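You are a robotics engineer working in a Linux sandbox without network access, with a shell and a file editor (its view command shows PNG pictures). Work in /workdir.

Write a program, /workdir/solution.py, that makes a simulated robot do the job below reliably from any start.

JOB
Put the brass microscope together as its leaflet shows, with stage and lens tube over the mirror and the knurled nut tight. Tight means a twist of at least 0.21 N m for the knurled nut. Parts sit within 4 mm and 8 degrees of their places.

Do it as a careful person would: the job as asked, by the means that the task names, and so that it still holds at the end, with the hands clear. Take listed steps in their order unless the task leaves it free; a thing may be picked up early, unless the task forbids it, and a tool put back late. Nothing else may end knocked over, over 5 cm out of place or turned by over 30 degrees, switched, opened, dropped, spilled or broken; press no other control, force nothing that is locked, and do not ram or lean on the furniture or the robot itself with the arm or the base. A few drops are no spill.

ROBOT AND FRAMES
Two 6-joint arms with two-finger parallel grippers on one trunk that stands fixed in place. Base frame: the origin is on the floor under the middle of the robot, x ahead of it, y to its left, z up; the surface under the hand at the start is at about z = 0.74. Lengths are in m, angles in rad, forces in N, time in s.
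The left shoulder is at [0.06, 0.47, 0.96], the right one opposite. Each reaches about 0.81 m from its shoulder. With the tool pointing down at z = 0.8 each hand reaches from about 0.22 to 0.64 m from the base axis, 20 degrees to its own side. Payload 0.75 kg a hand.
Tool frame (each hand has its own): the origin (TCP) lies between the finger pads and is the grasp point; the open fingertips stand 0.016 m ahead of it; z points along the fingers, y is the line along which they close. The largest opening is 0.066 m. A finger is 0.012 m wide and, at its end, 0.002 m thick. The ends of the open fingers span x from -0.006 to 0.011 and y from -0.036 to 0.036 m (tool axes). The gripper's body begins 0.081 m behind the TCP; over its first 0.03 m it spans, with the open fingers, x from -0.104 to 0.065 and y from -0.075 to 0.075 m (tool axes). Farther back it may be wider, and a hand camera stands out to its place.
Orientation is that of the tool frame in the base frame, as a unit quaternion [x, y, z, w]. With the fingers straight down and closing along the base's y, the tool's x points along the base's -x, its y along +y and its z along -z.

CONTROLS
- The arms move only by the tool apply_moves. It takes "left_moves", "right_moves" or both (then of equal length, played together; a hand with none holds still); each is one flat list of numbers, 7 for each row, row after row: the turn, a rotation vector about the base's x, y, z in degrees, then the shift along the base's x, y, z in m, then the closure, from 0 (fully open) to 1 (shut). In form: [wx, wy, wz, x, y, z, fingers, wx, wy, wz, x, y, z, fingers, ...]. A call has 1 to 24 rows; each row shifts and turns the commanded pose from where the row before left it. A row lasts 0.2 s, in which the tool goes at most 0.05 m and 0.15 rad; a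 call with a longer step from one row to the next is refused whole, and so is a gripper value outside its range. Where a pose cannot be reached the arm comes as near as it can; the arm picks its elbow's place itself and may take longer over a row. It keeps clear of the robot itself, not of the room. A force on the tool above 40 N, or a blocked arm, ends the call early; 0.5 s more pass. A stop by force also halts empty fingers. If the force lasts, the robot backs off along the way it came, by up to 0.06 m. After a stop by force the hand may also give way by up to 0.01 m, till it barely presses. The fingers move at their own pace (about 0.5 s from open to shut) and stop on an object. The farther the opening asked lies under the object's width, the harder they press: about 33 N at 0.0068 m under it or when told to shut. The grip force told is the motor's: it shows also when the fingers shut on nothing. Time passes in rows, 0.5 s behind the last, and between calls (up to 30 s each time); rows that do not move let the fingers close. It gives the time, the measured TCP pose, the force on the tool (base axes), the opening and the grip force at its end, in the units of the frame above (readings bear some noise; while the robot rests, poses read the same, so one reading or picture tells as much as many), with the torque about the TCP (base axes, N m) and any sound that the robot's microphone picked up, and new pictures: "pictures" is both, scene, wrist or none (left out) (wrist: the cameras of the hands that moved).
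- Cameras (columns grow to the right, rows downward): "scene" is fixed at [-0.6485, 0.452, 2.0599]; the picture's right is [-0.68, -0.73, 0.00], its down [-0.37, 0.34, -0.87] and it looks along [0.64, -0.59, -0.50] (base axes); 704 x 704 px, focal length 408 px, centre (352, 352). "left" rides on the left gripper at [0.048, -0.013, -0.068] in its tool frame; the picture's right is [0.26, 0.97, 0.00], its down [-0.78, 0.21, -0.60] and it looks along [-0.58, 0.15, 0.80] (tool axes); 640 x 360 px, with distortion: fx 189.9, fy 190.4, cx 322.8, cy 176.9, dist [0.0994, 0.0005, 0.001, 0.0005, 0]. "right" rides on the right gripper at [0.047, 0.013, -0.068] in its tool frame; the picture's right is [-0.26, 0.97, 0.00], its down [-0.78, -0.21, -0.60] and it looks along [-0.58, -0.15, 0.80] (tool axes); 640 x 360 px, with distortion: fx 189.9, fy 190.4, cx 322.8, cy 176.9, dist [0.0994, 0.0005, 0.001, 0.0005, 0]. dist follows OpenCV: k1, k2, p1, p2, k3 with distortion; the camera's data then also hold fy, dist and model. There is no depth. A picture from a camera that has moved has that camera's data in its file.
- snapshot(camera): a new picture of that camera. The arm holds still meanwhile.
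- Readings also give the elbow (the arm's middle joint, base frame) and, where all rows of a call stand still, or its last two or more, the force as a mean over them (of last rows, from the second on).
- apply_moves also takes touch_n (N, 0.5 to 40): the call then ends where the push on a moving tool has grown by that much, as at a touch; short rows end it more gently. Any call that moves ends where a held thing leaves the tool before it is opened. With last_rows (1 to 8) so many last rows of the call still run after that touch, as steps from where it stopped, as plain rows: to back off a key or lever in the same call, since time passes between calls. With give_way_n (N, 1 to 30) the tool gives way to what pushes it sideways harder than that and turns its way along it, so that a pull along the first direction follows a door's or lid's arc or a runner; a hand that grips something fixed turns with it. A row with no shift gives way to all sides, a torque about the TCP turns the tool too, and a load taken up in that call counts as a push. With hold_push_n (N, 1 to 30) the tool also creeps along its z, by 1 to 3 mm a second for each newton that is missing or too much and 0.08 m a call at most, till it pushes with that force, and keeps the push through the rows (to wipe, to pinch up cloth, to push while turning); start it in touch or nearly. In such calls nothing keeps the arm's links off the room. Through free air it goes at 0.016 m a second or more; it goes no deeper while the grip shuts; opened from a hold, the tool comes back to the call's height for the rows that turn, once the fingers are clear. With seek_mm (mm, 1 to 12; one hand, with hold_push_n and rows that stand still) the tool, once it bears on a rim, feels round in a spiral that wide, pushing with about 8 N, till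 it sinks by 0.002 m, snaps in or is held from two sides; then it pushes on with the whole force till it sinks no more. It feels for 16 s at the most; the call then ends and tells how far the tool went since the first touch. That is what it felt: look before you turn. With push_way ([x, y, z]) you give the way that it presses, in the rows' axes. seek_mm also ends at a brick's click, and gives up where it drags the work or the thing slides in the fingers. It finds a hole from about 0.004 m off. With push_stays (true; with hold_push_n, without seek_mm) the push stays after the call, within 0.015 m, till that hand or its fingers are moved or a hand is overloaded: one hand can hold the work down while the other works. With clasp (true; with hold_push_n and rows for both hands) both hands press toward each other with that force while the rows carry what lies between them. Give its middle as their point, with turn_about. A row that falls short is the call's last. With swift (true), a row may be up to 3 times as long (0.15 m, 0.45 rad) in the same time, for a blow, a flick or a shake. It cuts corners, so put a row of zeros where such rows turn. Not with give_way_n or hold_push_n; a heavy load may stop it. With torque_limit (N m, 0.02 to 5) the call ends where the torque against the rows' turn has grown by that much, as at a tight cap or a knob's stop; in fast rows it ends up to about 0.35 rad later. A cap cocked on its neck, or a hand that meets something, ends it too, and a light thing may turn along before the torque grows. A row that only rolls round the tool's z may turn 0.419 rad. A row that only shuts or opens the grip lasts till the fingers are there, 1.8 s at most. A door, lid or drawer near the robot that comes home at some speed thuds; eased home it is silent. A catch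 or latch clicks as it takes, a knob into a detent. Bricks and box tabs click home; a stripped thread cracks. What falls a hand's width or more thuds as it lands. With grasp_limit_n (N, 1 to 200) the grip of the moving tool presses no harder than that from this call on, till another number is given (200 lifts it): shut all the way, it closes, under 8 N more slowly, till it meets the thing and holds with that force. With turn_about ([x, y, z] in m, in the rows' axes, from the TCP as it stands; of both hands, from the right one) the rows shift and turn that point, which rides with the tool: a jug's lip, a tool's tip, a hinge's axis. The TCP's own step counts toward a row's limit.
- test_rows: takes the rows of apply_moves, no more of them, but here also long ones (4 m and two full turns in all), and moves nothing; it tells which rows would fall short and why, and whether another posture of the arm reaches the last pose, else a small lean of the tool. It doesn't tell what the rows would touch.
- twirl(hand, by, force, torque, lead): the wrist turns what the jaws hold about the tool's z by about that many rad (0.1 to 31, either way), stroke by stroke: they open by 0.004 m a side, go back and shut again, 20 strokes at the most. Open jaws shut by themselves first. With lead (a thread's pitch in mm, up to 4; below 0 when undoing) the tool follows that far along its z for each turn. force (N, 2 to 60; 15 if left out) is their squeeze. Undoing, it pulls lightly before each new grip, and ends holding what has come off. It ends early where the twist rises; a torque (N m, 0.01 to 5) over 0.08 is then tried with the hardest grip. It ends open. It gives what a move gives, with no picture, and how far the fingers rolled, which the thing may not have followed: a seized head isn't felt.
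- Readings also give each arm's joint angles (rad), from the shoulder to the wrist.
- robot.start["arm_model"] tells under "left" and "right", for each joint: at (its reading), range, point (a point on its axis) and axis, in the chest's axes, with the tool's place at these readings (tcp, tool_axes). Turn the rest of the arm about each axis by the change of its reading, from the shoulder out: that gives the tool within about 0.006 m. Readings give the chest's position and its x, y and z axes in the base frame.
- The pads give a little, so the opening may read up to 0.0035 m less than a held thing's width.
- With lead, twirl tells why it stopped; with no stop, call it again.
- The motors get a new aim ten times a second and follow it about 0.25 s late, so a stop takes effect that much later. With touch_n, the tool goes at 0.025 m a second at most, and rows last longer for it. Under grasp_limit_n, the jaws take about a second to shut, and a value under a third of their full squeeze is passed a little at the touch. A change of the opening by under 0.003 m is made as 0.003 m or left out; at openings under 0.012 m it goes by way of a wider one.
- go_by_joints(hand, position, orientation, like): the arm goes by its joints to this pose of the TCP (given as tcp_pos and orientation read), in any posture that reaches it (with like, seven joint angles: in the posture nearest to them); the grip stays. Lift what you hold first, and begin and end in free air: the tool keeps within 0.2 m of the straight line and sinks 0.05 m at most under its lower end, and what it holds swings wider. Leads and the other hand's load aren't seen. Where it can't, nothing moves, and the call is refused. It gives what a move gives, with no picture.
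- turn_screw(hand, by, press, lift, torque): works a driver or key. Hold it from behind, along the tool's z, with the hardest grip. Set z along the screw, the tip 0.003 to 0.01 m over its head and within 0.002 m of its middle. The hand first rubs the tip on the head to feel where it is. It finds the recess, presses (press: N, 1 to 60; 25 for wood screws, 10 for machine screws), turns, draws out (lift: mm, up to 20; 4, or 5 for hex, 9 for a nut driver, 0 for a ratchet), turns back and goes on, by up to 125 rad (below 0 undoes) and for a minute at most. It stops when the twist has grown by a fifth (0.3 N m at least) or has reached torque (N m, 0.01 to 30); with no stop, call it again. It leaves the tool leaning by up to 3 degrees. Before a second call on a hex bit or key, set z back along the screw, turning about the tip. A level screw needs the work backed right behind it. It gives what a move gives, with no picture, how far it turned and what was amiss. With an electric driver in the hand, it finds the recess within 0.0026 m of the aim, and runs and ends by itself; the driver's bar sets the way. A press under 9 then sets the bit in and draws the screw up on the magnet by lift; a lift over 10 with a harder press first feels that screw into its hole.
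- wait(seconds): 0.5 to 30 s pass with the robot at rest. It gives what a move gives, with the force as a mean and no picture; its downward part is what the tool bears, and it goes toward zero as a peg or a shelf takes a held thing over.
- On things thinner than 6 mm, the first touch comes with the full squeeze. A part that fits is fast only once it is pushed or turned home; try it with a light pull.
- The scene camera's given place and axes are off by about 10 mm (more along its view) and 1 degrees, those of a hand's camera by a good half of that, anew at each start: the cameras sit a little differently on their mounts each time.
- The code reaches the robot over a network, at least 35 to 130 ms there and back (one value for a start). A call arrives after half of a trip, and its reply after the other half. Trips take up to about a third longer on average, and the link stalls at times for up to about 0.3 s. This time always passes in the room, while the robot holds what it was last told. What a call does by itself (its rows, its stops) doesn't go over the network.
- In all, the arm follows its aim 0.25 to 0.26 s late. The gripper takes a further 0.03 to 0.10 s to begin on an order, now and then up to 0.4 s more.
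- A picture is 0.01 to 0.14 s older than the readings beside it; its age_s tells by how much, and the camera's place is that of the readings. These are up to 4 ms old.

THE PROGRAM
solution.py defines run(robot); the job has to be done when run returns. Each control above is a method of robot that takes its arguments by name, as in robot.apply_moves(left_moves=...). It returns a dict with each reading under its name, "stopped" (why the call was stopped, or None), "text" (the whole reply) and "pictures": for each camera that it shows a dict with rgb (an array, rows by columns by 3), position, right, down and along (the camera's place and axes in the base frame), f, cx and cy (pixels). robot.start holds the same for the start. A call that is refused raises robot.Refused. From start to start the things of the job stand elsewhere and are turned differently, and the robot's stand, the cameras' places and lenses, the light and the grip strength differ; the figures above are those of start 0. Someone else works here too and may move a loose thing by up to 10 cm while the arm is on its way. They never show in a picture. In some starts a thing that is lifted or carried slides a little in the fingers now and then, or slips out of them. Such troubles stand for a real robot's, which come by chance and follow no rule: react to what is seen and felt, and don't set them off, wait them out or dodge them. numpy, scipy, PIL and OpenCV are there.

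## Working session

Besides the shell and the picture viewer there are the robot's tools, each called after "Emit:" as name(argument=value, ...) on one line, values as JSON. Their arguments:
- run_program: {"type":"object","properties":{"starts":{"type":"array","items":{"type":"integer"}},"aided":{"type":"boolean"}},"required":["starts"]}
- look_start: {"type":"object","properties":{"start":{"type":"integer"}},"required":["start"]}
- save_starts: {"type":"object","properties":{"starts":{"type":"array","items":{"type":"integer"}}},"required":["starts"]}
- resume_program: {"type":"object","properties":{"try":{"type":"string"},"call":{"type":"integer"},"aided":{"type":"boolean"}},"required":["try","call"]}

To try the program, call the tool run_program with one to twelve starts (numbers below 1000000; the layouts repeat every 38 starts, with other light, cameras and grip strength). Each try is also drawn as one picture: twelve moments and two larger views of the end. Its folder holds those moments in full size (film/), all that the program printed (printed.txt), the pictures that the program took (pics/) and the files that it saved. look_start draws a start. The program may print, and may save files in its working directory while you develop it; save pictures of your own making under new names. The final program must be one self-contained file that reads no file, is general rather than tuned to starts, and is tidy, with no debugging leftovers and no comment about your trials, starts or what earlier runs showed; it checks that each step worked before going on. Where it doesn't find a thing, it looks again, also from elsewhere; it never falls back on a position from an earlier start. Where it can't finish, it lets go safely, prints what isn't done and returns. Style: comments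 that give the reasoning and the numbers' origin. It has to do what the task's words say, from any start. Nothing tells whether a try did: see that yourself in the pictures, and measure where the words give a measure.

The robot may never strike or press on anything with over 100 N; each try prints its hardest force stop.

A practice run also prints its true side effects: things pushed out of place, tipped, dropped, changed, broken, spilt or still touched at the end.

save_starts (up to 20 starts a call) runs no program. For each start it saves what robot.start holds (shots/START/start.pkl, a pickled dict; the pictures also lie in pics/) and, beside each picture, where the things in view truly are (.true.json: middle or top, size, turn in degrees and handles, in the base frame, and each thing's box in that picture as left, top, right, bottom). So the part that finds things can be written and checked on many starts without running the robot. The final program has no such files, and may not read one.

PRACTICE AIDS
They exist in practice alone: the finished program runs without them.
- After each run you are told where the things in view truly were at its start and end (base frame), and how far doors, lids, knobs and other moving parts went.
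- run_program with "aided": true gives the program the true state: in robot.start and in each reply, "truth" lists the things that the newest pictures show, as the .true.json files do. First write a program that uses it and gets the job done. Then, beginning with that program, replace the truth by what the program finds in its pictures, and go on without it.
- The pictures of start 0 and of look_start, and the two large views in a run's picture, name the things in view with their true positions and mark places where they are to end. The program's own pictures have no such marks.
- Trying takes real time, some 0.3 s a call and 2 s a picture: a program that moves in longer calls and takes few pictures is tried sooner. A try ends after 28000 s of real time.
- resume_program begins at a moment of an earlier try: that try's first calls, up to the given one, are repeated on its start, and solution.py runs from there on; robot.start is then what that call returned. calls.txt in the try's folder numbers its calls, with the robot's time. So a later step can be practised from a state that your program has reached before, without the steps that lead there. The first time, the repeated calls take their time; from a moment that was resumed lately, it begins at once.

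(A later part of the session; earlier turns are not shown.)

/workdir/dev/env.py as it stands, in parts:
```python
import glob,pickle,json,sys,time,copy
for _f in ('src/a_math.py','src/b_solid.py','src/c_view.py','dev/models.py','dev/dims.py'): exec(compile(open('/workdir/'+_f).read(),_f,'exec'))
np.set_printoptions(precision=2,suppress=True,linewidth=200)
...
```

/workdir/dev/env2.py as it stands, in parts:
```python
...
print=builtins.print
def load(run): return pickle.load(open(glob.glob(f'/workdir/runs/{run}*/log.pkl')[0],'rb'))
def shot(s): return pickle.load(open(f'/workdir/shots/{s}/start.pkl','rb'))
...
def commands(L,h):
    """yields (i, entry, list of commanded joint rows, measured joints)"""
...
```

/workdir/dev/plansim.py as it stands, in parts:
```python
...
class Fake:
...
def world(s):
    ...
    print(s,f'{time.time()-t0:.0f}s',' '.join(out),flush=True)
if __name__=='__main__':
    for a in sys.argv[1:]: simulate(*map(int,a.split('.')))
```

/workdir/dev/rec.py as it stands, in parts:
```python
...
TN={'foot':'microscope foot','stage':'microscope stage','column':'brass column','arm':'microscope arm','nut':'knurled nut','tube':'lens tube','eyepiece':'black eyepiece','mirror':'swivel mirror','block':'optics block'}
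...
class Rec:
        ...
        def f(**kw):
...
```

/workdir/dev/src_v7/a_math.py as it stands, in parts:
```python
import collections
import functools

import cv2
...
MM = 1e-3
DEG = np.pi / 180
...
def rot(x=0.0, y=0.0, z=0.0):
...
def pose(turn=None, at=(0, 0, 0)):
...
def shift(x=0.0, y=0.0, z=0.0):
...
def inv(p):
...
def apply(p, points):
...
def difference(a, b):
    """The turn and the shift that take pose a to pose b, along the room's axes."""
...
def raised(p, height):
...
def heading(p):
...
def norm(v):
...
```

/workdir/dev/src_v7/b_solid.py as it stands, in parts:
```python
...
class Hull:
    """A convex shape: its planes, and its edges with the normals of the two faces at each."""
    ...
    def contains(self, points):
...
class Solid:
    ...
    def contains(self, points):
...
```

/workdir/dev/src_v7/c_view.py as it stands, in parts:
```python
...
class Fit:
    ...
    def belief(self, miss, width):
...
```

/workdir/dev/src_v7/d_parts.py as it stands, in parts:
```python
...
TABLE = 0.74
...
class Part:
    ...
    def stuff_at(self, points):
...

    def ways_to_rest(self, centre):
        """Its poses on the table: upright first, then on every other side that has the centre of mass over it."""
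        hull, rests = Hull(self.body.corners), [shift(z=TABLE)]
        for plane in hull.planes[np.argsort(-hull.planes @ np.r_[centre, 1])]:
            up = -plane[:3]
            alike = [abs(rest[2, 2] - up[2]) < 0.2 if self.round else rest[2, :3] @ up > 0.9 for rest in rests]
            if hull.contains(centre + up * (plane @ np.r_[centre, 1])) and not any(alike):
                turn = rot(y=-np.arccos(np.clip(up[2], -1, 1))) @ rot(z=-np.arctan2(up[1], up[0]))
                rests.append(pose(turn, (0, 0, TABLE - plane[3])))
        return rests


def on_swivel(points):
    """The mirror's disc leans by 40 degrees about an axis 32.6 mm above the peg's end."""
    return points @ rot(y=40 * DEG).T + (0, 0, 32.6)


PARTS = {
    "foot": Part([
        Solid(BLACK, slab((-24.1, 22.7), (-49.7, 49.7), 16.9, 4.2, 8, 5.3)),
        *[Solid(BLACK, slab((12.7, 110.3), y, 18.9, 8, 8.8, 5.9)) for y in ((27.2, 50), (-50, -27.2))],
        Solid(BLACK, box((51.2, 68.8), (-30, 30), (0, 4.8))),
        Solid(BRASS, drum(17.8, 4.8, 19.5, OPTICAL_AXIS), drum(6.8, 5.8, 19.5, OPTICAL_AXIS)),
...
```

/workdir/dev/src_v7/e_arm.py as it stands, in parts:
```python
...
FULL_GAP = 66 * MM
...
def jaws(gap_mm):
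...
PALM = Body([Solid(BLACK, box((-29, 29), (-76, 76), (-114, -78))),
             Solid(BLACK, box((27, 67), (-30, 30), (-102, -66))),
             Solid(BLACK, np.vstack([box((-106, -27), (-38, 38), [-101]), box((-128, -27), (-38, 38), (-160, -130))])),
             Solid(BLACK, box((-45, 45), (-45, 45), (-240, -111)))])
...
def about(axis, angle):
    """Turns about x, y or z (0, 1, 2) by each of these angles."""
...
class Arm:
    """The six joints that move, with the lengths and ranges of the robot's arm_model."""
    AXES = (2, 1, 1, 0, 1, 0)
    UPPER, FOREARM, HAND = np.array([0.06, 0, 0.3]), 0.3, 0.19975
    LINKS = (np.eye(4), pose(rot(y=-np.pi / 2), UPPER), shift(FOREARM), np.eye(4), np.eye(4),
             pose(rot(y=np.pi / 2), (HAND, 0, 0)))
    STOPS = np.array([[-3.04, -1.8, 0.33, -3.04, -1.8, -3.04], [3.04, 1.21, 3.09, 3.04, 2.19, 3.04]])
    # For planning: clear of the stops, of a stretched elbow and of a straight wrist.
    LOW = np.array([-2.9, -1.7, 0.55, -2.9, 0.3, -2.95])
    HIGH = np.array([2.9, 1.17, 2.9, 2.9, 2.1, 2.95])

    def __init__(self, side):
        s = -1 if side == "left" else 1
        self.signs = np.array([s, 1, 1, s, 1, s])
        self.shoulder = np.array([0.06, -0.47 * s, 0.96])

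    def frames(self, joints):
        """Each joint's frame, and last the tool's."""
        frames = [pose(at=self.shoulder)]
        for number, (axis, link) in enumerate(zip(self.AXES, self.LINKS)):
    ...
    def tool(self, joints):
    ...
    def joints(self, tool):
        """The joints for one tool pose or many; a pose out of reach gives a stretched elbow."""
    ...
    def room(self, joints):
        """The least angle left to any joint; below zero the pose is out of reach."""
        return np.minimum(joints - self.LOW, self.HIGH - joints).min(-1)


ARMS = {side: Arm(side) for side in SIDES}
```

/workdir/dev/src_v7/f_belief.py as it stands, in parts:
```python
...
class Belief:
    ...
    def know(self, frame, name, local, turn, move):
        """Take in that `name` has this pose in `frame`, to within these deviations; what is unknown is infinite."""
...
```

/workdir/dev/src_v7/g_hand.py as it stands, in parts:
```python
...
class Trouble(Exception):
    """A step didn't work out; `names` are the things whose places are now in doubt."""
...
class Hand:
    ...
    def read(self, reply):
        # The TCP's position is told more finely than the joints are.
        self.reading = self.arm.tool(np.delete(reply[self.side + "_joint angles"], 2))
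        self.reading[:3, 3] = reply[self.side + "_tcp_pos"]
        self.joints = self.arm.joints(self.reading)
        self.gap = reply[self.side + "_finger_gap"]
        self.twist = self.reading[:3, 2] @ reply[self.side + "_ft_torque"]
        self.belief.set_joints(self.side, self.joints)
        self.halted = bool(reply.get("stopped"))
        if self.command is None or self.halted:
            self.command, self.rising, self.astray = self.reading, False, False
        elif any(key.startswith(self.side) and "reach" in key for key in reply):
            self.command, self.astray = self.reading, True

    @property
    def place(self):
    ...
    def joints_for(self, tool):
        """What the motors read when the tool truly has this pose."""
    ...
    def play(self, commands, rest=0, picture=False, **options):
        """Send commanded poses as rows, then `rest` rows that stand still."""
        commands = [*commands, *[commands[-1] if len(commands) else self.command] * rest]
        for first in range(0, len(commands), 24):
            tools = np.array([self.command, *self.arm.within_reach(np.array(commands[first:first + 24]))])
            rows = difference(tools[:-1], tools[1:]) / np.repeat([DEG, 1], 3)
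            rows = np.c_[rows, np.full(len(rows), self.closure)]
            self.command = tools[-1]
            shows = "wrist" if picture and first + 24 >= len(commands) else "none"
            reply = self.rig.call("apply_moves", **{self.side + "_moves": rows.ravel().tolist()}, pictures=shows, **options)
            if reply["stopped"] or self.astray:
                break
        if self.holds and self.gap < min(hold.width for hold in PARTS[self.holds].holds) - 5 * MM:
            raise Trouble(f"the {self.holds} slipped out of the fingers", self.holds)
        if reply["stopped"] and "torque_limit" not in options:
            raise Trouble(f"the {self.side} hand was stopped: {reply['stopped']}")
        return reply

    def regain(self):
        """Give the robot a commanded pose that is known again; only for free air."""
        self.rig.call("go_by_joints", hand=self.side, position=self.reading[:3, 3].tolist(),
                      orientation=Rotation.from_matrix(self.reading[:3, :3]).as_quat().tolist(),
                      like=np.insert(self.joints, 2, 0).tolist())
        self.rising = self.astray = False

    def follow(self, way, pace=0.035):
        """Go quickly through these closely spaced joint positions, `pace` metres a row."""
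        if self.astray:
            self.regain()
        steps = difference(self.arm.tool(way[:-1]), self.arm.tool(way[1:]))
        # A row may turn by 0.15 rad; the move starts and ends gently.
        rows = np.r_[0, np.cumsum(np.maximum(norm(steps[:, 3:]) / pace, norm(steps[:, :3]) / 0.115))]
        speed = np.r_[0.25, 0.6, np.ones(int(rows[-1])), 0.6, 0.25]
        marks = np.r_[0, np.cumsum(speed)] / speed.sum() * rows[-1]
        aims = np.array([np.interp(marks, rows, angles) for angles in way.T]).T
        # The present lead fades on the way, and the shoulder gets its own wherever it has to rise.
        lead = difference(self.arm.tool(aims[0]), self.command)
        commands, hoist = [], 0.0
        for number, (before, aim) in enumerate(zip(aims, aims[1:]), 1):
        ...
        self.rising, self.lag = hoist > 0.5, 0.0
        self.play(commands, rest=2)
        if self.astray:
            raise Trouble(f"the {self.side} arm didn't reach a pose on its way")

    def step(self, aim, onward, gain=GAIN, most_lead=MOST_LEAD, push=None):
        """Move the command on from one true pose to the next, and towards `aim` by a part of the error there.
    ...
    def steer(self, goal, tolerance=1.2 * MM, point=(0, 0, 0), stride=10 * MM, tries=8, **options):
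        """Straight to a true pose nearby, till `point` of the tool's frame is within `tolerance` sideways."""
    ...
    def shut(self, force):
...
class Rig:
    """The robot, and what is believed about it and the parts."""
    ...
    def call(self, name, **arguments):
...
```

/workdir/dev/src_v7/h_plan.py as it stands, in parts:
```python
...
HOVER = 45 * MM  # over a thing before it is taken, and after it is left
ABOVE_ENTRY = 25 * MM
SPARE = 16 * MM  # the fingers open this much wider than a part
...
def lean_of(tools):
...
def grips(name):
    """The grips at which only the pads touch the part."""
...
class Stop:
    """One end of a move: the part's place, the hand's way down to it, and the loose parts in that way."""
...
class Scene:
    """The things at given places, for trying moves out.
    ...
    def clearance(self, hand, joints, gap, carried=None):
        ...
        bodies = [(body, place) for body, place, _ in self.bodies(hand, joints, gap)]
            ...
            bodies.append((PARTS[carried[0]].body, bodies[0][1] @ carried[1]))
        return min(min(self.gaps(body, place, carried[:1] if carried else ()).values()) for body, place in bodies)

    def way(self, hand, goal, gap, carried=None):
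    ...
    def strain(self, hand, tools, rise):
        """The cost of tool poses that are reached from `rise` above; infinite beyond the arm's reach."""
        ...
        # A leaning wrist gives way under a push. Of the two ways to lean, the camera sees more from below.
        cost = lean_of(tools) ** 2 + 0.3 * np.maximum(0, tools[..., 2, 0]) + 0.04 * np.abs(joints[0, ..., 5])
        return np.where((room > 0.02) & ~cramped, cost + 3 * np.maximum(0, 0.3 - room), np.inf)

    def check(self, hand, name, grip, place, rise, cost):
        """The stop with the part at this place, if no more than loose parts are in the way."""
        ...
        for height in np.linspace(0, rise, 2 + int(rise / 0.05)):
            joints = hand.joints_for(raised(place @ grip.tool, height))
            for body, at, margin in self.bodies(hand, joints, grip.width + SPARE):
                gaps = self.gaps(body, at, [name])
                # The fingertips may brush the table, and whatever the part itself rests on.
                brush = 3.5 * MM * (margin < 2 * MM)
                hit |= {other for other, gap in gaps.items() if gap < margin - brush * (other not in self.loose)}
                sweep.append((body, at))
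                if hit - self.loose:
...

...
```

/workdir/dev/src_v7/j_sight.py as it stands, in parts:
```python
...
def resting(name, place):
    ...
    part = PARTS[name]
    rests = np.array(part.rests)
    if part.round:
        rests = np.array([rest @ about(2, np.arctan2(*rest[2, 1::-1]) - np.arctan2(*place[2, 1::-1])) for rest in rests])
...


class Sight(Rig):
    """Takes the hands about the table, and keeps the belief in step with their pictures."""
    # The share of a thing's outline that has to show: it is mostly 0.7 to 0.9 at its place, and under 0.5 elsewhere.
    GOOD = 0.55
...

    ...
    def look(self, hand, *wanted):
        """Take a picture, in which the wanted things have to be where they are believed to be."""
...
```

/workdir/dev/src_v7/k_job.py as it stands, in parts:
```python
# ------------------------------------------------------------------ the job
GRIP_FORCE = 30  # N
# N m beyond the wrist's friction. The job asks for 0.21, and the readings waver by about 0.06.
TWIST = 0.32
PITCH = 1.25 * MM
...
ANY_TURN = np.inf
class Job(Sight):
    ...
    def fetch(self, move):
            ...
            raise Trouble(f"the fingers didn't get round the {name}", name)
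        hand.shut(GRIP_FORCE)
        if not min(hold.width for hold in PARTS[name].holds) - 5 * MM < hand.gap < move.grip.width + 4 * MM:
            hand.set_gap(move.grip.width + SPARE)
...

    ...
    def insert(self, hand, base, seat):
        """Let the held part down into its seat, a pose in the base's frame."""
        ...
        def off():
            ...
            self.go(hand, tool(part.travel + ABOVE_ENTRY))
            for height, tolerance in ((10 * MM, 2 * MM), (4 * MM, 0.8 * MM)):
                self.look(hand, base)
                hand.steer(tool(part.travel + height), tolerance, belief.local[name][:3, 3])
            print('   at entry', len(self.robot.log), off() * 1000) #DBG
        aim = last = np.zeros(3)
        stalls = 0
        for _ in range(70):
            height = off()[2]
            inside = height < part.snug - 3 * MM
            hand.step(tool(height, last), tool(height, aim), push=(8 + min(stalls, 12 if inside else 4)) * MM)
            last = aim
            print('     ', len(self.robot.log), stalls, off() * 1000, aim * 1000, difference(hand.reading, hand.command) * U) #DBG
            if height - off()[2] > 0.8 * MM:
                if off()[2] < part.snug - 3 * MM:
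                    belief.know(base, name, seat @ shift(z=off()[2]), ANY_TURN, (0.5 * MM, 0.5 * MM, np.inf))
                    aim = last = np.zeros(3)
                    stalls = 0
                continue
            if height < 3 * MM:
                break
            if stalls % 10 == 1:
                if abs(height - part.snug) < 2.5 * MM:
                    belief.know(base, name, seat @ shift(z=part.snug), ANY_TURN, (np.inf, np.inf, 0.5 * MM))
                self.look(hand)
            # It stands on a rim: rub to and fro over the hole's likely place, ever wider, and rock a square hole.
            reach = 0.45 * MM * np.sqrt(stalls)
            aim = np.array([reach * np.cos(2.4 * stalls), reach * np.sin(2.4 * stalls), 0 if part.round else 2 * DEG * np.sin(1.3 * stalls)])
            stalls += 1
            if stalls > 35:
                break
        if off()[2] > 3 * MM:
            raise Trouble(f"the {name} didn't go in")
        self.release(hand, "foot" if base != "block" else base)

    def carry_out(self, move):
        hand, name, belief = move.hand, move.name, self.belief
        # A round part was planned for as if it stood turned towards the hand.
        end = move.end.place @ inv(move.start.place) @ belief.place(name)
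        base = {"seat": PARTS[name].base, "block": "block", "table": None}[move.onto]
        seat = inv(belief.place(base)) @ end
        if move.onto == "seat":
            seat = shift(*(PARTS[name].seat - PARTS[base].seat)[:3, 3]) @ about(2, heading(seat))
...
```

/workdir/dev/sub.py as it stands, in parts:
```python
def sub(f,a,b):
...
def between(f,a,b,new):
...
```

```bash
cd /workdir; export OMP_NUM_THREADS=1 OPENBLAS_NUM_THREADS=1; cat > /tmp/t.py <<'E'
exec(open('/workdir/dev/env2.py').read())
for run,a,b in (('026_start5',165,300),('025_start7',150,260),('026_start12',640,900)):
    L=pickle.load(open('/workdir/runs/'+run+'/log.pkl','rb')); print(run)
    for i,e in enumerate(L):
        now={t['name']:t for t in e[2].get('truth',[])}
        if a<=i<=b and now and (run!='026_start12' or TN['mirror'] in now):
            m=now.get(TN['mirror']); f=now.get(TN['foot'])
            print(i,e[3],m and (m['centre'],m['yaw'],m['tilt']),f and (f['centre'],f['yaw'],f['tilt']), e[2].get('sound') or '')
E
python3 /tmp/t.py | awk '{k=$0; sub(/^[0-9]+ /,"",k); if(k!=p) print; p=k}'; grep -A40 "^MOVE.*stage" runs/026_start5/dbg.txt | head -42 | cut -c1-120
```

```text
026_start5
165 mirror ([0.351, -0.068, 0.783], -78.0, 1) ([0.366, -0.064, 0.814], -75.0, 0) 
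166 mirror ([0.35, -0.069, 0.783], -79.0, 0) ([0.366, -0.064, 0.814], -75.0, 0) 
167 mirror ([0.349, -0.069, 0.78], -77.0, 0) ([0.366, -0.064, 0.814], -75.0, 0) 
168 mirror ([0.349, -0.069, 0.778], -77.0, 0) ([0.366, -0.064, 0.814], -75.0, 0) 
172 mirror ([0.349, -0.069, 0.776], -75.0, 0) ([0.366, -0.064, 0.814], -75.0, 0) 
173 mirror ([0.349, -0.069, 0.775], -76.0, 0) ([0.366, -0.064, 0.814], -75.0, 0) 
174 mirror ([0.349, -0.069, 0.774], -77.0, 0) ([0.366, -0.064, 0.814], -75.0, 0) 
175 mirror ([0.349, -0.069, 0.773], -77.0, 0) ([0.366, -0.064, 0.814], -75.0, 0) 
176 mirror ([0.349, -0.069, 0.772], -77.0, 0) ([0.366, -0.064, 0.814], -75.0, 0) 
177 mirror ([0.349, -0.069, 0.77], -77.0, 0) ([0.366, -0.064, 0.814], -75.0, 0) 
187 stage ([0.349, -0.069, 0.77], -77.0, 0) None 
188 stage ([0.349, -0.069, 0.77], -77.0, 0) ([0.366, -0.064, 0.814], -75.0, 0) 
267 stage ([0.349, -0.068, 0.77], -84.0, 0) ([0.366, -0.064, 0.814], -75.0, 0) 
025_start7
150 mirror ([0.378, -0.087, 0.783], -94.0, 1) ([0.393, -0.088, 0.814], -91.0, 0) 
151 mirror ([0.378, -0.087, 0.783], -93.0, 2) ([0.393, -0.088, 0.814], -91.0, 0) 
152 mirror ([0.378, -0.088, 0.783], -90.0, 1) ([0.393, -0.088, 0.814], -91.0, 0) 
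153 mirror ([0.376, -0.088, 0.782], -91.0, 1) ([0.393, -0.088, 0.814], -91.0, 0) 
154 mirror ([0.376, -0.088, 0.779], -92.0, 1) ([0.393, -0.088, 0.814], -91.0, 0) 
155 mirror ([0.376, -0.088, 0.778], -92.0, 1) ([0.393, -0.088, 0.814], -91.0, 0) 
156 mirror ([0.376, -0.088, 0.777], -92.0, 1) ([0.393, -0.088, 0.814], -91.0, 0) 
157 mirror ([0.376, -0.088, 0.776], -93.0, 1) ([0.393, -0.088, 0.814], -91.0, 0) 
158 mirror ([0.376, -0.088, 0.775], -93.0, 1) ([0.393, -0.088, 0.814], -91.0, 0) 
159 mirror ([0.376, -0.088, 0.774], -92.0, 1) ([0.393, -0.088, 0.814], -91.0, 0) 
161 mirror ([0.376, -0.088, 0.772], -92.0, 1) ([0.393, -0.088, 0.814], -91.0, 0) 
163 mirror ([0.376, -0.088, 0.77], -92.0, 1) ([0.393, -0.088, 0.814], -91.0, 0) 
166 mirror ([0.376, -0.088, 0.77], -92.0, 0) ([0.393, -0.088, 0.814], -91.0, 0) 
173 stage ([0.376, -0.088, 0.77], -92.0, 0) ([0.393, -0.088, 0.814], -91.0, 0) 
239 stage ([0.376, -0.088, 0.77], -94.0, 0) ([0.393, -0.088, 0.814], -91.0, 0) 
249 column ([0.376, -0.088, 0.77], -94.0, 0) ([0.393, -0.088, 0.814], -91.0, 0) 
026_start12
640 tighten ([0.445, 0.186, 0.77], -85.0, 0) ([0.463, 0.186, 0.814], -89.0, 0) 
643 tighten ([0.445, 0.186, 0.77], -86.0, 0) ([0.463, 0.186, 0.814], -90.0, 0) 
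644 tighten ([0.446, 0.186, 0.77], -86.0, 0) ([0.463, 0.186, 0.814], -90.0, 0) 
645 tighten ([0.446, 0.187, 0.77], -86.0, 0) ([0.463, 0.187, 0.814], -90.0, 0) 
648 tighten ([0.446, 0.187, 0.77], -87.0, 0) ([0.464, 0.187, 0.814], -90.0, 0) 
649 tighten ([0.446, 0.187, 0.77], -87.0, 0) ([0.464, 0.187, 0.815], -90.0, 0) 
650 tighten ([0.446, 0.187, 0.77], -87.0, 0) ([0.464, 0.187, 0.814], -90.0, 0) 
651 tighten ([0.446, 0.187, 0.77], -87.0, 1) ([0.464, 0.187, 0.815], -91.0, 1) 
652 tighten ([0.448, 0.191, 0.77], -90.0, 0) ([0.466, 0.19, 0.814], -94.0, 0) 
749 tighten ([0.449, 0.191, 0.77], -90.0, 0) ([0.466, 0.19, 0.814], -94.0, 0) 
751 tighten ([0.449, 0.191, 0.77], -90.0, 0) ([0.466, 0.19, 0.815], -94.0, 0) 
752 tighten ([0.449, 0.191, 0.77], -90.0, 1) ([0.466, 0.19, 0.815], -94.0, 1) 
753 tighten ([0.449, 0.191, 0.77], -90.0, 1) ([0.467, 0.19, 0.815], -94.0, 1) 
754 tighten ([0.449, 0.191, 0.771], -90.0, 1) ([0.467, 0.19, 0.815], -94.0, 1) 
757 tighten ([0.449, 0.191, 0.77], -90.0, 0) ([0.466, 0.19, 0.815], -94.0, 0) 
758 tighten ([0.449, 0.191, 0.77], -90.0, 0) ([0.466, 0.19, 0.814], -94.0, 0) 
767 tube ([0.449, 0.191, 0.77], -90.0, 0) ([0.466, 0.19, 0.814], -94.0, 0) 
821 eyepiece ([0.449, 0.191, 0.77], -90.0, 0) ([0.466, 0.19, 0.814], -94.0, 0) 
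897 recover ([0.447, 0.19, 0.77], -84.0, 0) ([0.465, 0.189, 0.814], -95.0, 0) 
MOVE 187 left stage table lean 0 [ 0.07 -0.03 33.03 -4.61 17.29  0.17]
  rests [-0.01 -0.01 -0.09  2.34 -2.06  0.03] [stage [0.317, 0.188, 0.749] 180 t0]
MOVE 223 left stage seat lean 20 [  -0.07    0.04  104.93   91.2  -202.11   63.68]
   at entry 264 [-0.79 -0.9  88.61]
      265 0 [-1.64  2.46 84.1 ] [0. 0. 0.] [-0.07 -1.71  0.34 -1.09 -1.71 -0.71]
      266 0 [-0.41 -0.51 73.88] [0. 0. 0.] [-0.32 -1.95  0.21 -0.9  -2.76  4.99]
      267 0 [-0.54  0.83 67.88] [0. 0. 0.] [-0.11 -1.72  0.36 -1.61 -2.02  0.79]
      268 0 [-0.24 -0.   63.47] [0. 0. 0.] [-0.04 -1.71  0.46 -1.7  -2.31 -0.81]
      269 0 [ 0.02 -0.09 60.38] [0. 0. 0.] [ 0.13 -1.59  0.49 -1.67 -2.47 -2.11]
      270 0 [ 0.29 -0.37 55.98] [0. 0. 0.] [-0.03 -1.58  0.67 -1.34 -2.68 -0.81]
      271 0 [ 0.1   0.33 53.27] [0. 0. 0.] [-0.19 -1.61  0.82 -1.44 -2.19 -2.51]
      272 0 [ 0.3  -0.12 46.5 ] [0. 0. 0.] [-0.15 -1.55  0.53 -1.22 -2.33  1.59]
      273 0 [ 0.14  0.22 43.36] [0. 0. 0.] [ 0.25 -1.57  0.31 -1.34 -2.26 -2.11]
      274 0 [-0.13 -0.23 41.86] [0. 0. 0.] [ 0.45 -1.46  0.48 -1.45 -2.66 -3.71]
      275 0 [-0.17 -0.13 40.26] [0. 0. 0.] [ 0.71 -1.36  0.5  -1.6  -2.91 -3.61]
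      276 0 [-0.1  -0.11 37.66] [0. 0. 0.] [ 0.59 -1.42  0.64 -1.68 -2.93 -2.61]
      277 0 [-0.06 -0.15 36.95] [0. 0. 0.] [ 0.5  -1.54  0.65 -1.72 -2.99 -4.51]
      278 1 [-0.03 -0.23 34.15] [0. 0. 0.] [ 0.47 -1.6   0.79 -1.76 -3.15 -3.41]
      279 0 [-0.09 -0.13 32.57] [0. 0. 0.] [ 0.28 -1.78  0.44 -1.86 -3.15 -3.61]
      280 0 [ 0.17 -0.01 28.42] [0. 0. 0.] [ 0.17 -1.71  0.09 -1.71 -3.06 -1.01]
      281 0 [ 0.12 -0.09 24.92] [0. 0. 0.] [ 0.28 -1.43  0.12 -1.6  -3.2  -1.71]
      282 0 [ 0.04 -0.07 22.11] [0. 0. 0.] [ 0.29 -1.28  0.12 -1.57 -3.28 -2.41]
      283 0 [ 0.11 -0.16 19.72] [0. 0. 0.] [ 0.49 -1.44  0.27 -1.58 -3.45 -2.91]
      284 0 [-0.04 -0.19 18.23] [0. 0. 0.] [ 0.43 -1.53  0.41 -1.66 -3.57 -3.71]
      285 0 [-0.06 -0.02 16.32] [0. 0. 0.] [ 0.3  -1.71  0.54 -1.78 -3.46 -3.31]
      286 0 [ 0.06 -0.12 14.03] [0. 0. 0.] [ 0.25 -1.82  0.65 -1.76 -3.51 -2.91]
      287 0 [ 0.    0.03 10.05] [0. 0. 0.] [ 0.37 -1.71  0.7  -1.84 -3.52 -1.21]
      288 0 [-0.1  -0.    8.57] [0. 0. 0.] [ 0.52 -1.59  0.73 -1.95 -3.63 -3.71]
      289 0 [0.08 0.06 6.26] [0. 0. 0.] [ 0.63 -1.5   0.86 -1.89 -3.61 -2.91]
      290 0 [0.12 0.01 4.18] [0. 0. 0.] [ 0.52 -1.62  0.42 -1.85 -3.53 -3.11]
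      291 0 [ 0.17 -0.32  1.71] [0. 0. 0.] [ 0.42 -1.46  0.43 -1.6  -3.79 -2.71]
      292 0 [-0.14  0.01  0.68] [0. 0. 0.] [ 0.37 -1.49  0.33 -1.81 -3.72 -4.21]
      293 0 [-0.11  0.01  0.68] [0. 0. 0.] [ 0.3  -1.48  0.25 -1.87 -3.71 -5.21]
  rests [ 0.02  1.73  0.27 -0.11 -0.6   1.18] [stage [0.369, -0.063, 0.812] -75 t2]
MOVE 301 right column seat lean 0 [ -0.16  -0.    14.04 -39.11 109.58  81.79]
   at entry 334 [ 0.32  0.5  68.23]
      335 0 [ 1.39 -0.5  60.59] [0. 0. 0.] [-0.08 -0.55  0.28 -0.53 -0.04  1.31]
      336 0 [ 0.52 -0.99 52.99] [0. 0. 0.] [-0.09 -0.36  0.36 -0.8   0.75  1.21]
      337 0 [ 0.91  0.05 49.58] [0. 0. 0.] [-0.3  -0.08  0.43 -1.35  0.34 -2.99]
      338 0 [ 0.92  0.09 49.6 ] [0. 0. 0.] [-0.75  0.43  0.5  -1.75  0.33 -6.39]
      339 1 [-0.52 -0.04 45.74] [0. 0. 0.] [-0.99  0.31  0.61 -1.09  0.69 -3.59]
      340 0 [-0.66  0.06 41.01] [0. 0. 0.] [-1.    0.13  0.59 -0.61  0.76 -1.69]
```

```bash
cd /workdir; cat > /tmp/p.py <<'E'
exec(open('/workdir/dev/sub.py').read())
# rests
between('src/d_parts.py','    def ways_to_rest','\n\ndef on_swivel','''    def ways_to_rest(self, centre):
        """Its poses on the table: upright first, then on every other side that has the centre of mass over it."""
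        hull, rests = Hull(self.body.corners), [shift(z=TABLE)]
        ends_alike = (self.stuff_at(self.inside * (1, -1, -1) + (0, 0, self.height)) == self.stuff).all()
        for plane in hull.planes[np.argsort(-hull.planes @ np.r_[centre, 1])]:
            up = -plane[:3]
            alike = [abs(rest[2, 2] - up[2]) < 0.2 if self.round else rest[2, :3] @ up > 0.9 for rest in rests]
            if hull.contains(centre + up * (plane @ np.r_[centre, 1])) and not any(alike) and not (ends_alike and up[2] < -0.5):
                turn = rot(y=-np.arccos(np.clip(up[2], -1, 1))) @ rot(z=0 if self.round else -np.arctan2(up[1], up[0]))
                rests.append(pose(turn, (0, 0, TABLE - plane[3])))
        return rests
''')
between('src/j_sight.py','    rests = np.array(part.rests)\n','\n\nclass Sight','''    rests = spun = np.array(part.rests)
    if part.round:
        spun = np.array([rest @ about(2, np.arctan2(*rest[2, 1::-1]) - np.arctan2(*place[2, 1::-1])) for rest in rests])
    nearest = np.argmax(spun[:, 2, :3] @ place[2, :3])
    return shift(*place[:2, 3]) @ about(2, heading(place @ inv(spun[nearest]))) @ rests[nearest]
''')
# platform
sub('src/e_arm.py','''        return np.minimum(joints - self.LOW, self.HIGH - joints).min(-1)
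''','''        return np.minimum(joints - self.LOW, self.HIGH - joints).min(-1)

    def off_platform(self, joints):
        """The robot keeps its hands 4 cm from its own platform; the distance to that, less the command's usual lead."""
        corners = apply(self.tool(joints), np.vstack([PALM.corners, jaws(round(FULL_GAP / MM)).corners]))
        return norm(np.maximum(0, corners[:, ::2] - self.PLATFORM)).min() - 0.05
''')
sub('src/e_arm.py','''    HIGH = np.array([2.9, 1.17, 2.9, 2.9, 2.1, 2.95])
''','''    HIGH = np.array([2.9, 1.17, 2.9, 2.9, 2.1, 2.95])
    PLATFORM = (0.14, 0.80)  # x and z of its upper front edge, from where test_rows reports the robot's body
''')
sub('src/h_plan.py','''        return min(min(self.gaps(body, place, carried[:1] if carried else ()).values()) for body, place in bodies)
''','''        gaps = [min(self.gaps(body, place, carried[:1] if carried else ()).values()) for body, place in bodies]
        return min(*gaps, hand.arm.off_platform(joints) + 10 * MM)
''')
sub('src/h_plan.py','''            joints = hand.joints_for(raised(place @ grip.tool, height))
''','''            joints = hand.joints_for(raised(place @ grip.tool, height))
            if hand.arm.off_platform(joints) < 0:
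                return Stop()
''')
sub('src/h_plan.py','''                # The fingertips may brush the table, and whatever the part itself rests on.
                brush = 3.5 * MM * (margin < 2 * MM)
                hit |= {other for other, gap in gaps.items() if gap < margin - brush * (other not in self.loose)}
''','''                if margin < 2 * MM:
                    # The fingertips may come down to the table, and brush whatever else the part rests on.
                    gaps = {other: gap + (margin if other == "table" else 0 if other in self.loose else 3.5 * MM)
                            for other, gap in gaps.items()}
                hit |= {other for other, gap in gaps.items() if gap < margin}
''')
sub('src/h_plan.py','''        cost = lean_of(tools) ** 2 + 0.3 * np.maximum(0, tools[..., 2, 0]) + 0.04 * np.abs(joints[0, ..., 5])
''','''        cost = lean_of(tools) ** 2 + 0.3 * np.maximum(0, tools[..., 2, 0]) + 0.04 * np.abs(joints[0, ..., 5])
        # Fingers that don't close level would wedge a lying part against the table.
        cost += 5 * np.abs(tools[..., 2, 1])
''')
sub('src/h_plan.py','ABOVE_ENTRY = 25 * MM','ABOVE_ENTRY = 28 * MM')
# shortfall
sub('src/g_hand.py','''        # The TCP's position is told more finely than the joints are.
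''','''        lead = np.zeros(6) if self.command is None else difference(self.reading, self.command)
        # The TCP's position is told more finely than the joints are.
''')
sub('src/g_hand.py','''            self.command, self.astray = self.reading, True
''','''            self.command, self.astray = self.reading, True
''')
sub('src/g_hand.py','''        lead = np.zeros(6) if self.command is None else difference(self.reading, self.command)
''','')
sub('src/g_hand.py','''        commands = [*commands, *[commands[-1] if len(commands) else self.command] * rest]
''','''        commands, astray = [*commands, *[commands[-1] if len(commands) else self.command] * rest], self.astray
''')
sub('src/g_hand.py','''            raise Trouble(f"the {self.side} hand was stopped: {reply['stopped']}")
        return reply
''','''            raise Trouble(f"the {self.side} hand was stopped: {reply['stopped']}")
        if self.astray and not astray:
            raise Trouble(f"the {self.side} arm didn't reach a pose on its way")
        return reply
''')
sub('src/g_hand.py','''        self.play(commands, rest=2)
        if self.astray:
            raise Trouble(f"the {self.side} arm didn't reach a pose on its way")
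''','''        self.play(commands, rest=2)
''')
between('src/g_hand.py','    def regain','    def follow','''    def regain(self):
        """Give the robot a commanded pose that is known again; only for free air."""
        self.rising = self.astray = False
        # If that is refused, the command is off by no more than a lead, which steering makes up for.
        with contextlib.suppress(Trouble):
            self.rig.call("go_by_joints", hand=self.side, position=self.reading[:3, 3].tolist(),
                          orientation=Rotation.from_matrix(self.reading[:3, :3]).as_quat().tolist(),
                          like=np.insert(self.joints, 2, 0).tolist())

''')
sub('src/a_math.py','import collections\n','import collections\nimport contextlib\n')
# fetch
sub('src/k_job.py','''        hand.shut(GRIP_FORCE)
        if not min''','''        if off[2] > 1.5 * MM:
            # The fingertips may stand on the table, and would stick there.
            hand.step(hand.place, hand.place, push=0)
        hand.shut(GRIP_FORCE)
        if not min''')
between('src/k_job.py','            for height, tolerance in ((10 * MM, 2 * MM), (4 * MM, 0.8 * MM)):','        if off()[2] > 3 * MM:','''            self.look(hand, base)
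            hand.steer(tool(part.travel + 21 * MM), 2.5 * MM, belief.local[name][:3, 3])
            # A joint's friction turns with its way, so the hand runs true only after a few equal steps.
            for level in (14 * MM, 6 * MM):
                for _ in range(8):
                    if off()[2] > part.travel + level:
                        hand.step(tool(off()[2]), tool(off()[2] - PACE))
                        print('     pre', len(self.robot.log), off() * 1000 - (0, 0, part.travel * 1000), hand.lag * 1000) #DBG
                if level > 10 * MM:
                    self.look(hand, base)
        aim = last = np.zeros(3)
        stalls, push, grip = 0, PACE, belief.local[name]
        for _ in range(90):
            height = off()[2]
            hand.step(tool(height, last), tool(height, aim), push=push)
            sunk, inside, last = height - off()[2], off()[2] < part.snug - 3 * MM, aim
            print('     ', len(self.robot.log), stalls, off() * 1000, aim * 1000, 'push %.1f' % (push * 1000)) #DBG
            # Some 3 N on a rim, and 6 N in the hole.
            push = np.clip(push + 0.6 * (PACE * (1 + 0.5 * inside) - sunk), 2 * MM, (20 if inside else 10) * MM)
            if sunk > 0.8 * MM:
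                if inside:
                    belief.know(base, name, seat @ shift(z=off()[2]), ANY_TURN, (0.5 * MM, 0.5 * MM, np.inf))
                    aim = last = np.zeros(3)
                    stalls = 0
                continue
            if height < 3 * MM and push > 7 * MM:
                break
            if stalls % 10 == 2:
                if abs(height - part.snug) < 2.5 * MM:
                    belief.know(base, name, seat @ shift(z=part.snug), ANY_TURN, (np.inf, np.inf, 0.5 * MM))
                self.look(hand)
                if not inside and np.arccos(min(1, grip[:3, 2] @ belief.local[name][:3, 2])) > 5 * DEG:
                    raise Trouble(f"the {name} has tipped between the pads")
            # It stands on a rim: rub to and fro over the hole's likely place, ever wider, and rock a square hole.
            reach = 0.45 * MM * np.sqrt(stalls)
            aim = np.array([reach * np.cos(2.4 * stalls), reach * np.sin(2.4 * stalls), 0 if part.round else 2 * DEG * np.sin(1.3 * stalls)])
            stalls += 1
            if stalls > 35:
                break
''')
sub('src/k_job.py','GRIP_FORCE = 30  # N\n','GRIP_FORCE = 30  # N\nPACE = 4 * MM  # a step on the way into a hole\n')
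E
python3 /tmp/p.py; sh dev/build.sh; export OMP_NUM_THREADS=1 OPENBLAS_NUM_THREADS=1; cat > /tmp/t.py <<'E'
exec(open('/workdir/dev/env2.py').read())
for n,p in PARTS.items(): print(n,[ (r[2,:3].round(2).tolist(),round((r[2,3]-TABLE)*1000,1)) for r in p.rests])
E
python3 /tmp/t.py; ls shots; (python3 dev/plansim.py $(seq 0 2 37) > /tmp/ps0.txt 2>&1 &  python3 dev/plansim.py $(seq 1 2 37) > /tmp/ps1.txt 2>&1; wait); sort -n /tmp/ps0.txt /tmp/ps1.txt
```

```text
2384 solution.py
foot [([0.0, 0.0, 1.0], np.float64(0.0)), ([-0.0, 0.95, -0.32], np.float64(51.3)), ([-0.0, -0.95, -0.32], np.float64(51.3)), ([0.0, 0.97, 0.26], np.float64(46.0)), ([0.99, 0.0, -0.14], np.float64(25.7)), ([-0.78, -0.0, -0.62], np.float64(94.8))]
block [([0.0, 0.0, 1.0], np.float64(0.0)), ([0.0, 0.0, -1.0], np.float64(33.6)), ([0.0, -1.0, 0.0], np.float64(30.0)), ([0.0, 1.0, 0.0], np.float64(30.0)), ([-1.0, -0.0, 0.0], np.float64(85.0)), ([1.0, 0.0, 0.0], np.float64(85.0))]
mirror [([0.0, 0.0, 1.0], np.float64(0.0)), ([0.97, -0.06, 0.25], np.float64(3.2)), ([-0.87, -0.0, -0.49], np.float64(23.6)), ([-0.9, -0.13, 0.41], np.float64(3.0)), ([-0.35, -0.0, -0.94], np.float64(38.0)), ([0.0, -1.0, 0.0], np.float64(19.3)), ([0.0, 1.0, 0.0], np.float64(19.3)), ([0.0, -0.66, 0.75], np.float64(2.2)), ([0.0, 0.66, 0.75], np.float64(2.2))]
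stage [([0.0, 0.0, 1.0], np.float64(0.0)), ([-0.17, 0.0, -0.99], np.float64(19.8)), ([0.0, -1.0, 0.0], np.float64(35.0)), ([0.0, 1.0, 0.0], np.float64(35.0)), ([0.52, -0.86, 0.0], np.float64(17.5)), ([0.52, 0.86, 0.0], np.float64(17.5)), ([1.0, 0.0, 0.0], np.float64(12.8)), ([-1.0, 0.0, 0.0], np.float64(92.0))]
column [([0.0, 0.0, 1.0], np.float64(0.0)), ([1.0, 0.0, 0.0], np.float64(12.4))]
arm [([0.0, 0.0, 1.0], np.float64(0.0)), ([0.11, 0.0, -0.99], np.float64(19.0)), ([0.06, -1.0, 0.0], np.float64(13.5)), ([0.06, 1.0, 0.0], np.float64(13.5)), ([1.0, 0.0, 0.0], np.float64(12.8))]
nut [([0.0, 0.0, 1.0], np.float64(0.0)), ([0.0, 0.0, -1.0], np.float64(15.0)), ([1.0, 0.0, 0.0], np.float64(14.8))]
tube [([0.0, 0.0, 1.0], np.float64(0.0)), ([0.99, 0.0, 0.13], np.float64(9.0)), ([0.0, 0.0, -1.0], np.float64(111.0))]
eyepiece [([0.0, 0.0, 1.0], np.float64(0.0)), ([0.98, 0.0, 0.21], np.float64(8.6)), ([0.0, 0.0, -1.0], np.float64(32.4))]
0
1
10
11
12
13
14
15
16
17
18
19
2
20
21
22
23
24
25
26
27
28
29
3
30
31
32
33
34
35
36
37
38
39
4
5
6
7
8
9
0 6s L:foo/15(-2,8,15,ax0.3) R:mir>block/30 L:mir/30 L:sta/0 L:col/0 L:arm/0 L:nut/40 L:tub/35 L:eye/30
1 3s L:foo/15(-10,2,15,ax1.0) R:mir/20 L:sta/5 R:col/35 L:arm/5 L:nut/5 L:tub/0 R:eye/30
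2 3s L:foo/0(-6,-2,0,ax1.0) R:mir/15 L:sta/5^ L:col/0 L:arm/0 L:nut/40 R:tub/25 R:eye/25
3 3s L:foo/0(-2,-6,15,ax0.3) R:mir/15^ L:sta/0 L:col/5 L:arm/10 L:nut/5 L:tub/10 L:eye/0
4 4s R:arm>table/0 R:foo/45(-14,-4,0,ax1.0) R:mir/15 L:sta/30 R:col/30 R:arm/0 L:nut/25 R:tub/0 R:eye/0
5 4s R:foo/30(-10,-4,15,ax1.0) R:mir/15 L:sta>table/0 R:sta/10 R:col/0 L:arm>table/5 R:arm/0 R:nut/5^ R:tub/10 R:eye/0
6 4s L:foo/15(-14,-10,30,ax0.9) R:mir/15 L:sta/10 L:col/25 L:arm>table/5 R:arm/20 L:nut/10 L:tub/15 L:eye/15
7 6s R:sta>table~/40 R:foo/20(-2,-6,0,ax0.0) R:mir/15 R:sta/5 R:col/5 L:arm>table~/20 R:arm/0 R:nut/0 R:tub/0 R:eye/5
8 3s L:foo/15(0,8,0,ax0.0) L:mir/15 L:sta/0 L:col/50 L:arm/0 L:nut/30 R:tub/60 R:eye>table/45 L:eye/0
9 2s L:foo/25(-8,0,0,ax1.0) L:mir/15 L:sta/0 L:col/0 L:arm/25 L:nut/30 L:tub/30 L:eye/0
10 22s L:arm>table/10 L:sta>table/5 L:foo/50(-8,16,0,ax0.0) R:mir>block/5 L:mir/50 L:sta/5 L:col/20 L:arm/0 L:nut/25 R:tub>table/20 L:tub/5 L:eye/0
11 2s L:mir/15 L:sta/10 L:col/5 NOPLAN arm L:nut/5 L:tub/30 L:eye/25
12 2s R:mir>block/25 L:mir/20 L:sta/10 L:col/15 L:arm/0 L:nut/25 L:tub/0 L:eye/0
13 5s R:foo/30(-10,6,15,ax1.0) R:mir/15 L:sta/5 R:col/20 L:arm>table~/30 L:arm/5 R:nut/25 R:tub/30 R:eye/15
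14 2s L:foo/25(-16,-4,15,ax1.0) R:mir/15 L:sta/0 L:col/0 L:arm/15 R:nut/20 R:tub/25 R:eye/15
15 3s L:nut>table/0 L:foo/25(-12,0,15,ax1.0) R:mir/15 L:sta/20 L:col/10 L:arm/0 L:nut/0 R:tub/30 R:eye/10
16 2s L:foo/25(-12,0,15,ax1.0) R:mir/15 L:sta/5 R:col/15 L:arm/0 R:nut/15 L:tub/35 R:eye/10
17 3s L:foo/5(-10,-2,30,ax0.9) R:mir/25 L:sta/0 L:col/20 L:arm/5 R:nut/35 L:tub/0 L:eye/30
18 2s L:foo/15(-10,-4,30,ax0.9) R:mir/15 L:sta/5 L:col/25 L:arm/10 L:nut/5 R:tub/15 L:eye/15
19 4s R:mir>block/35 L:mir/25 L:sta/0 L:col/25 L:arm/15 R:nut>table/40 L:nut/5 L:tub/0 L:eye/10
20 4s L:foo/40(-16,2,0,ax1.0) R:mir/15 L:sta/0 R:col/25 L:arm>table~/25 L:arm/5 R:nut/20 R:tub/20 R:eye/45
21 3s L:foo/40(-4,12,30,ax0.5) R:mir/20 L:sta/0 L:col/15 R:arm>table/0 L:arm/5 L:nut/15 R:tub/35 L:eye/35
22 3s L:foo/15(-8,-2,15,ax1.0) R:mir/20 L:sta/5 R:col/30 L:arm/0 L:nut/40 L:tub/5 R:eye/25
23 2s L:foo/25(-8,2,15,ax1.0) R:mir/15 L:sta/5^ L:col/10 L:arm/5^ R:nut/25 R:tub/20 L:eye/15
24 3s L:foo/40(-16,4,0,ax1.0) R:mir/15 L:sta/5 L:col/0 L:arm/0 R:nut/25 L:tub/5 R:eye/25
25 5s R:col>table/0 R:foo/30(-10,-4,0,ax1.0) R:mir/15 L:sta>table/0 L:sta/30 R:col/0 L:arm/40 L:nut/25 R:tub/30 R:eye/10
26 6s L:foo/25(-8,0,0,ax1.0) R:mir>seat/35 L:mir/15 L:sta/0 L:col/30 L:arm>table~/20 L:arm/5 L:nut/30 L:tub/40 L:eye/25
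27 5s R:foo/20(-6,-2,-15,ax1.0) R:mir/15 L:sta>table/0 L:sta/25 R:col/10 L:arm>table/5 L:arm/25 R:nut/5 R:tub/5 L:eye/15
28 3s L:foo/30(-16,-2,0,ax1.0) R:mir/15 L:sta/0 L:col/30 L:arm/0 L:nut/15 L:tub/10 R:eye/35
29 2s L:foo/15(-6,0,15,ax1.0) R:mir/25 L:sta/0 R:col/35 L:arm/5 L:nut/5 L:tub/20 R:eye/30
30 2s L:mir/20 L:sta/5^ L:col/0 L:arm/0 R:nut>table/30 L:nut/5 L:tub/5 L:eye/20
31 3s L:foo/25(-12,0,0,ax1.0) R:mir/15 L:sta/0 R:col/15 L:arm/25 R:nut/10^ R:tub/15 R:eye/15
32 8s L:nut>table/0 L:arm>table/0 L:foo/50(-8,16,15,ax0.3) R:mir>block/0 L:mir/40 NOPLAN stage R:col>table/0 L:col/20 L:arm/0 L:nut/0 L:tub/10 R:eye>table/40 L:eye/5
33 4s R:sta>table/0 L:foo/25(-14,-6,0,ax1.0) R:mir/15 R:sta/5 L:col/10 L:arm/20 R:nut/20 R:tub/0 R:eye/25
34 2s L:foo/5(-6,-4,15,ax1.0) R:mir/20^ L:sta/0 L:col/5 L:arm/0 L:nut/0 L:tub/15 L:eye/40
35 5s L:foo/15(-2,8,0,ax0.0) R:mir>block/30 L:mir/50^ L:sta/10 L:col/0 L:arm/30 L:nut/50 L:tub/0 L:eye/0
36 2s L:mir/15 L:sta/0 L:col/15 L:arm/15^ L:nut/15 L:tub/30 L:eye/35
37 9s L:foo/25(-16,10,30,ax0.9) R:mir/45 L:sta/0 L:col/45 L:arm>table~/25 L:arm/5 L:nut/10 L:tub/0 L:eye/5
```

```bash
cd /workdir; export OMP_NUM_THREADS=1 OPENBLAS_NUM_THREADS=1; cat > /tmp/t.py <<'E'
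import sys; sys.argv=['x']
exec(open('/workdir/dev/plansim.py').read().replace("__name__=='__main__'","0"))
for s,name in ((11,'arm'),(32,'stage')):
    P,cl,table=world(s); rig=Rig(Fake(shot(0)))
    print(s,{n:(p[:2,3].round(3).tolist(),round(heading(p)/DEG)) for n,p in P.items()})
    S=Scene(rig.hands,P,cl,table)
    for h in rig.hands.values():
        for g in grips(name):
            T=P[name]@g.tool; c=S.strain(h,T,HOVER); j=h.joints_for(T)
            if h.arm.room(j)>-0.15: print(h.side,g.firm,round(lean_of(T)/DEG),round(heading(T)/DEG),j,round(float(h.arm.room(j)),2),c,S.check(h,name,g,P[name],HOVER,0).cost)
E
python3 /tmp/t.py | cut -c1-330 | head -60
```

```text
11 {'foot': ([0.506, 0.135], -180), 'block': ([0.401, -0.018], -169), 'mirror': ([0.346, -0.029], -154), 'stage': ([0.559, 0.247], 170), 'column': ([0.279, 0.201], 143), 'arm': ([0.561, -0.015], -50), 'nut': ([0.264, 0.024], 133), 'tube': ([0.275, -0.171], 85), 'eyepiece': ([0.352, -0.09], -20)}
left True 90 -50 [0.73 1.3  1.16 2.95 0.9  0.12] -0.13 inf inf
left True 85 -50 [0.73 1.25 1.2  2.94 0.8  0.13] -0.08 inf inf
left True 80 -50 [0.73 1.2  1.23 2.92 0.7  0.15] -0.03 inf inf
left True 75 -50 [0.73 1.16 1.24 2.89 0.58 0.18] 0.01 inf inf
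left True 70 -50 [0.73 1.13 1.24 2.84 0.47 0.22] 0.04 inf inf
left True 65 -50 [0.73 1.1  1.23 2.75 0.34 0.31] 0.04 inf inf
left True 60 -50 [0.73 1.08 1.2  2.55 0.22 0.51] -0.08 inf inf
left True 45 -50 [0.74 1.09 1.01 0.34 0.28 2.72] -0.02 inf inf
left True 40 -50 [0.74 1.11 0.91 0.2  0.43 2.86] 0.06 1.5256140967585616 inf
left True 35 -50 [0.75 1.16 0.77 0.13 0.61 2.94] 0.01 inf inf
left True 30 -50 [0.75 1.24 0.57 0.08 0.81 2.98] -0.07 inf inf
left True 30 130 [ 0.75  1.27  0.5   0.08  0.85 -0.16] -0.1 inf 0.0
left True 35 130 [ 0.75  1.17  0.73  0.12  0.63 -0.2 ] -0.0 inf inf
left True 40 130 [ 0.75  1.12  0.88  0.19  0.45 -0.27] 0.05 1.254016170773309 inf
left True 45 130 [ 0.74  1.09  0.99  0.32  0.29 -0.4 ] -0.01 inf inf
left True 50 130 [ 0.74  1.08  1.08  0.7   0.16 -0.78] -0.14 inf inf
left True 60 130 [ 0.73  1.08  1.19  2.53  0.21 -2.61] -0.09 inf inf
left True 65 130 [ 0.73  1.1   1.22  2.74  0.33 -2.82] 0.03 inf inf
left True 70 130 [ 0.73  1.12  1.24  2.83  0.46 -2.91] 0.04 inf inf
left True 75 130 [ 0.73  1.15  1.25  2.88  0.58 -2.96] -0.01 inf inf
left True 80 130 [ 0.73  1.19  1.23  2.92  0.69 -2.99] -0.04 inf inf
left True 85 130 [ 0.73  1.24  1.21  2.94  0.8  -3.01] -0.07 inf inf
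left True 90 130 [ 0.73  1.29  1.17  2.95  0.9  -3.02] -0.12 inf inf
right False 50 0 [ 0.82  1.14  0.95 -1.07  0.69 -1.58] 0.03 1.857763130414389 inf
right False 45 0 [ 0.8   1.14  0.88 -0.88  0.72 -1.77] 0.03 1.7190696694587462 inf
right False 40 0 [ 0.79  1.16  0.8  -0.71  0.78 -1.94] 0.01 inf inf
right False 35 0 [ 0.77  1.2   0.69 -0.55  0.87 -2.09] -0.03 inf inf
right False 30 0 [ 0.75  1.26  0.52 -0.42  1.   -2.22] -0.09 inf 0.5
right False 75 80 [0.4  1.31 0.89 1.69 0.96 0.99] -0.14 inf inf
right False 70 80 [0.41 1.27 0.91 1.58 0.9  1.07] -0.1 inf inf
right False 65 80 [0.42 1.24 0.91 1.46 0.86 1.17] -0.07 inf inf
right False 60 80 [0.43 1.21 0.9  1.33 0.83 1.29] -0.04 inf inf
right False 55 80 [0.44 1.2  0.87 1.18 0.81 1.43] -0.03 inf inf
right False 50 80 [0.46 1.19 0.83 1.02 0.81 1.58] -0.02 inf inf
right False 45 80 [0.47 1.2  0.76 0.86 0.84 1.74] -0.03 inf inf
right False 40 80 [0.49 1.22 0.68 0.7  0.9  1.88] -0.05 inf inf
right False 35 80 [0.51 1.26 0.55 0.56 0.99 2.02] -0.09 inf inf
right False 30 180 [ 0.75  1.28  0.47 -0.41  1.03  0.9 ] -0.11 inf 0.5
right False 35 180 [ 0.77  1.21  0.66 -0.54  0.88  1.03] -0.04 inf 0.5
right False 40 180 [ 0.78  1.17  0.78 -0.69  0.79  1.18] 0.0 inf inf
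right False 45 180 [ 0.8   1.15  0.87 -0.87  0.73  1.36] 0.02 1.4989167743590468 inf
right False 50 180 [ 0.82  1.14  0.93 -1.06  0.69  1.54] 0.03 1.627089398623994 inf
right False 55 180 [ 0.83  1.14  0.98 -1.25  0.69  1.73] 0.03 1.8028759052697736 inf
right False 35 -100 [ 0.52  1.28  0.51  0.55  1.01 -1.1 ] -0.11 inf 0.5
right False 40 -100 [ 0.5   1.23  0.65  0.69  0.91 -1.24] -0.06 inf inf
right False 45 -100 [ 0.48  1.2   0.75  0.85  0.85 -1.39] -0.03 inf inf
right False 50 -100 [ 0.46  1.19  0.81  1.01  0.82 -1.54] -0.02 inf inf
right False 55 -100 [ 0.45  1.2   0.86  1.17  0.81 -1.69] -0.03 inf inf
right False 60 -100 [ 0.43  1.21  0.89  1.32  0.83 -1.84] -0.04 inf inf
right False 65 -100 [ 0.42  1.23  0.91  1.46  0.86 -1.96] -0.06 inf inf
right False 70 -100 [ 0.41  1.26  0.91  1.58  0.9  -2.07] -0.09 inf inf
right False 75 -100 [ 0.4   1.3   0.9   1.69  0.95 -2.15] -0.13 inf inf
32 {'foot': ([0.606, 0.035], -180), 'block': ([0.502, -0.102], -161), 'mirror': ([0.449, -0.12], -146), 'stage': ([0.727, 0.166], 127), 'column': ([0.426, -0.225], 28), 'arm': ([0.575, 0.19], -112), 'nut': ([0.458, 0.161], 150), 'tube': ([0.412, 0.004], -21), 'eyepiece': ([0.666, -0.102], -156)}
left False 45 172 [ 0.5   1.29  0.55 -0.46  0.6   0.64] -0.12 inf 0.5
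left False 50 172 [ 0.5   1.24  0.71 -0.68  0.45  0.87] -0.07 inf 0.5
left False 55 172 [ 0.51  1.22  0.81 -1.02  0.36  1.21] -0.05 inf inf
left False 60 172 [ 0.52  1.21  0.88 -1.46  0.33  1.65] -0.04 inf inf
left False 65 172 [ 0.52  1.22  0.92 -1.85  0.36  2.04] -0.05 inf inf
left False 70 -8 [ 0.53  1.24  0.95 -2.14  0.44 -0.81] -0.07 inf inf
```

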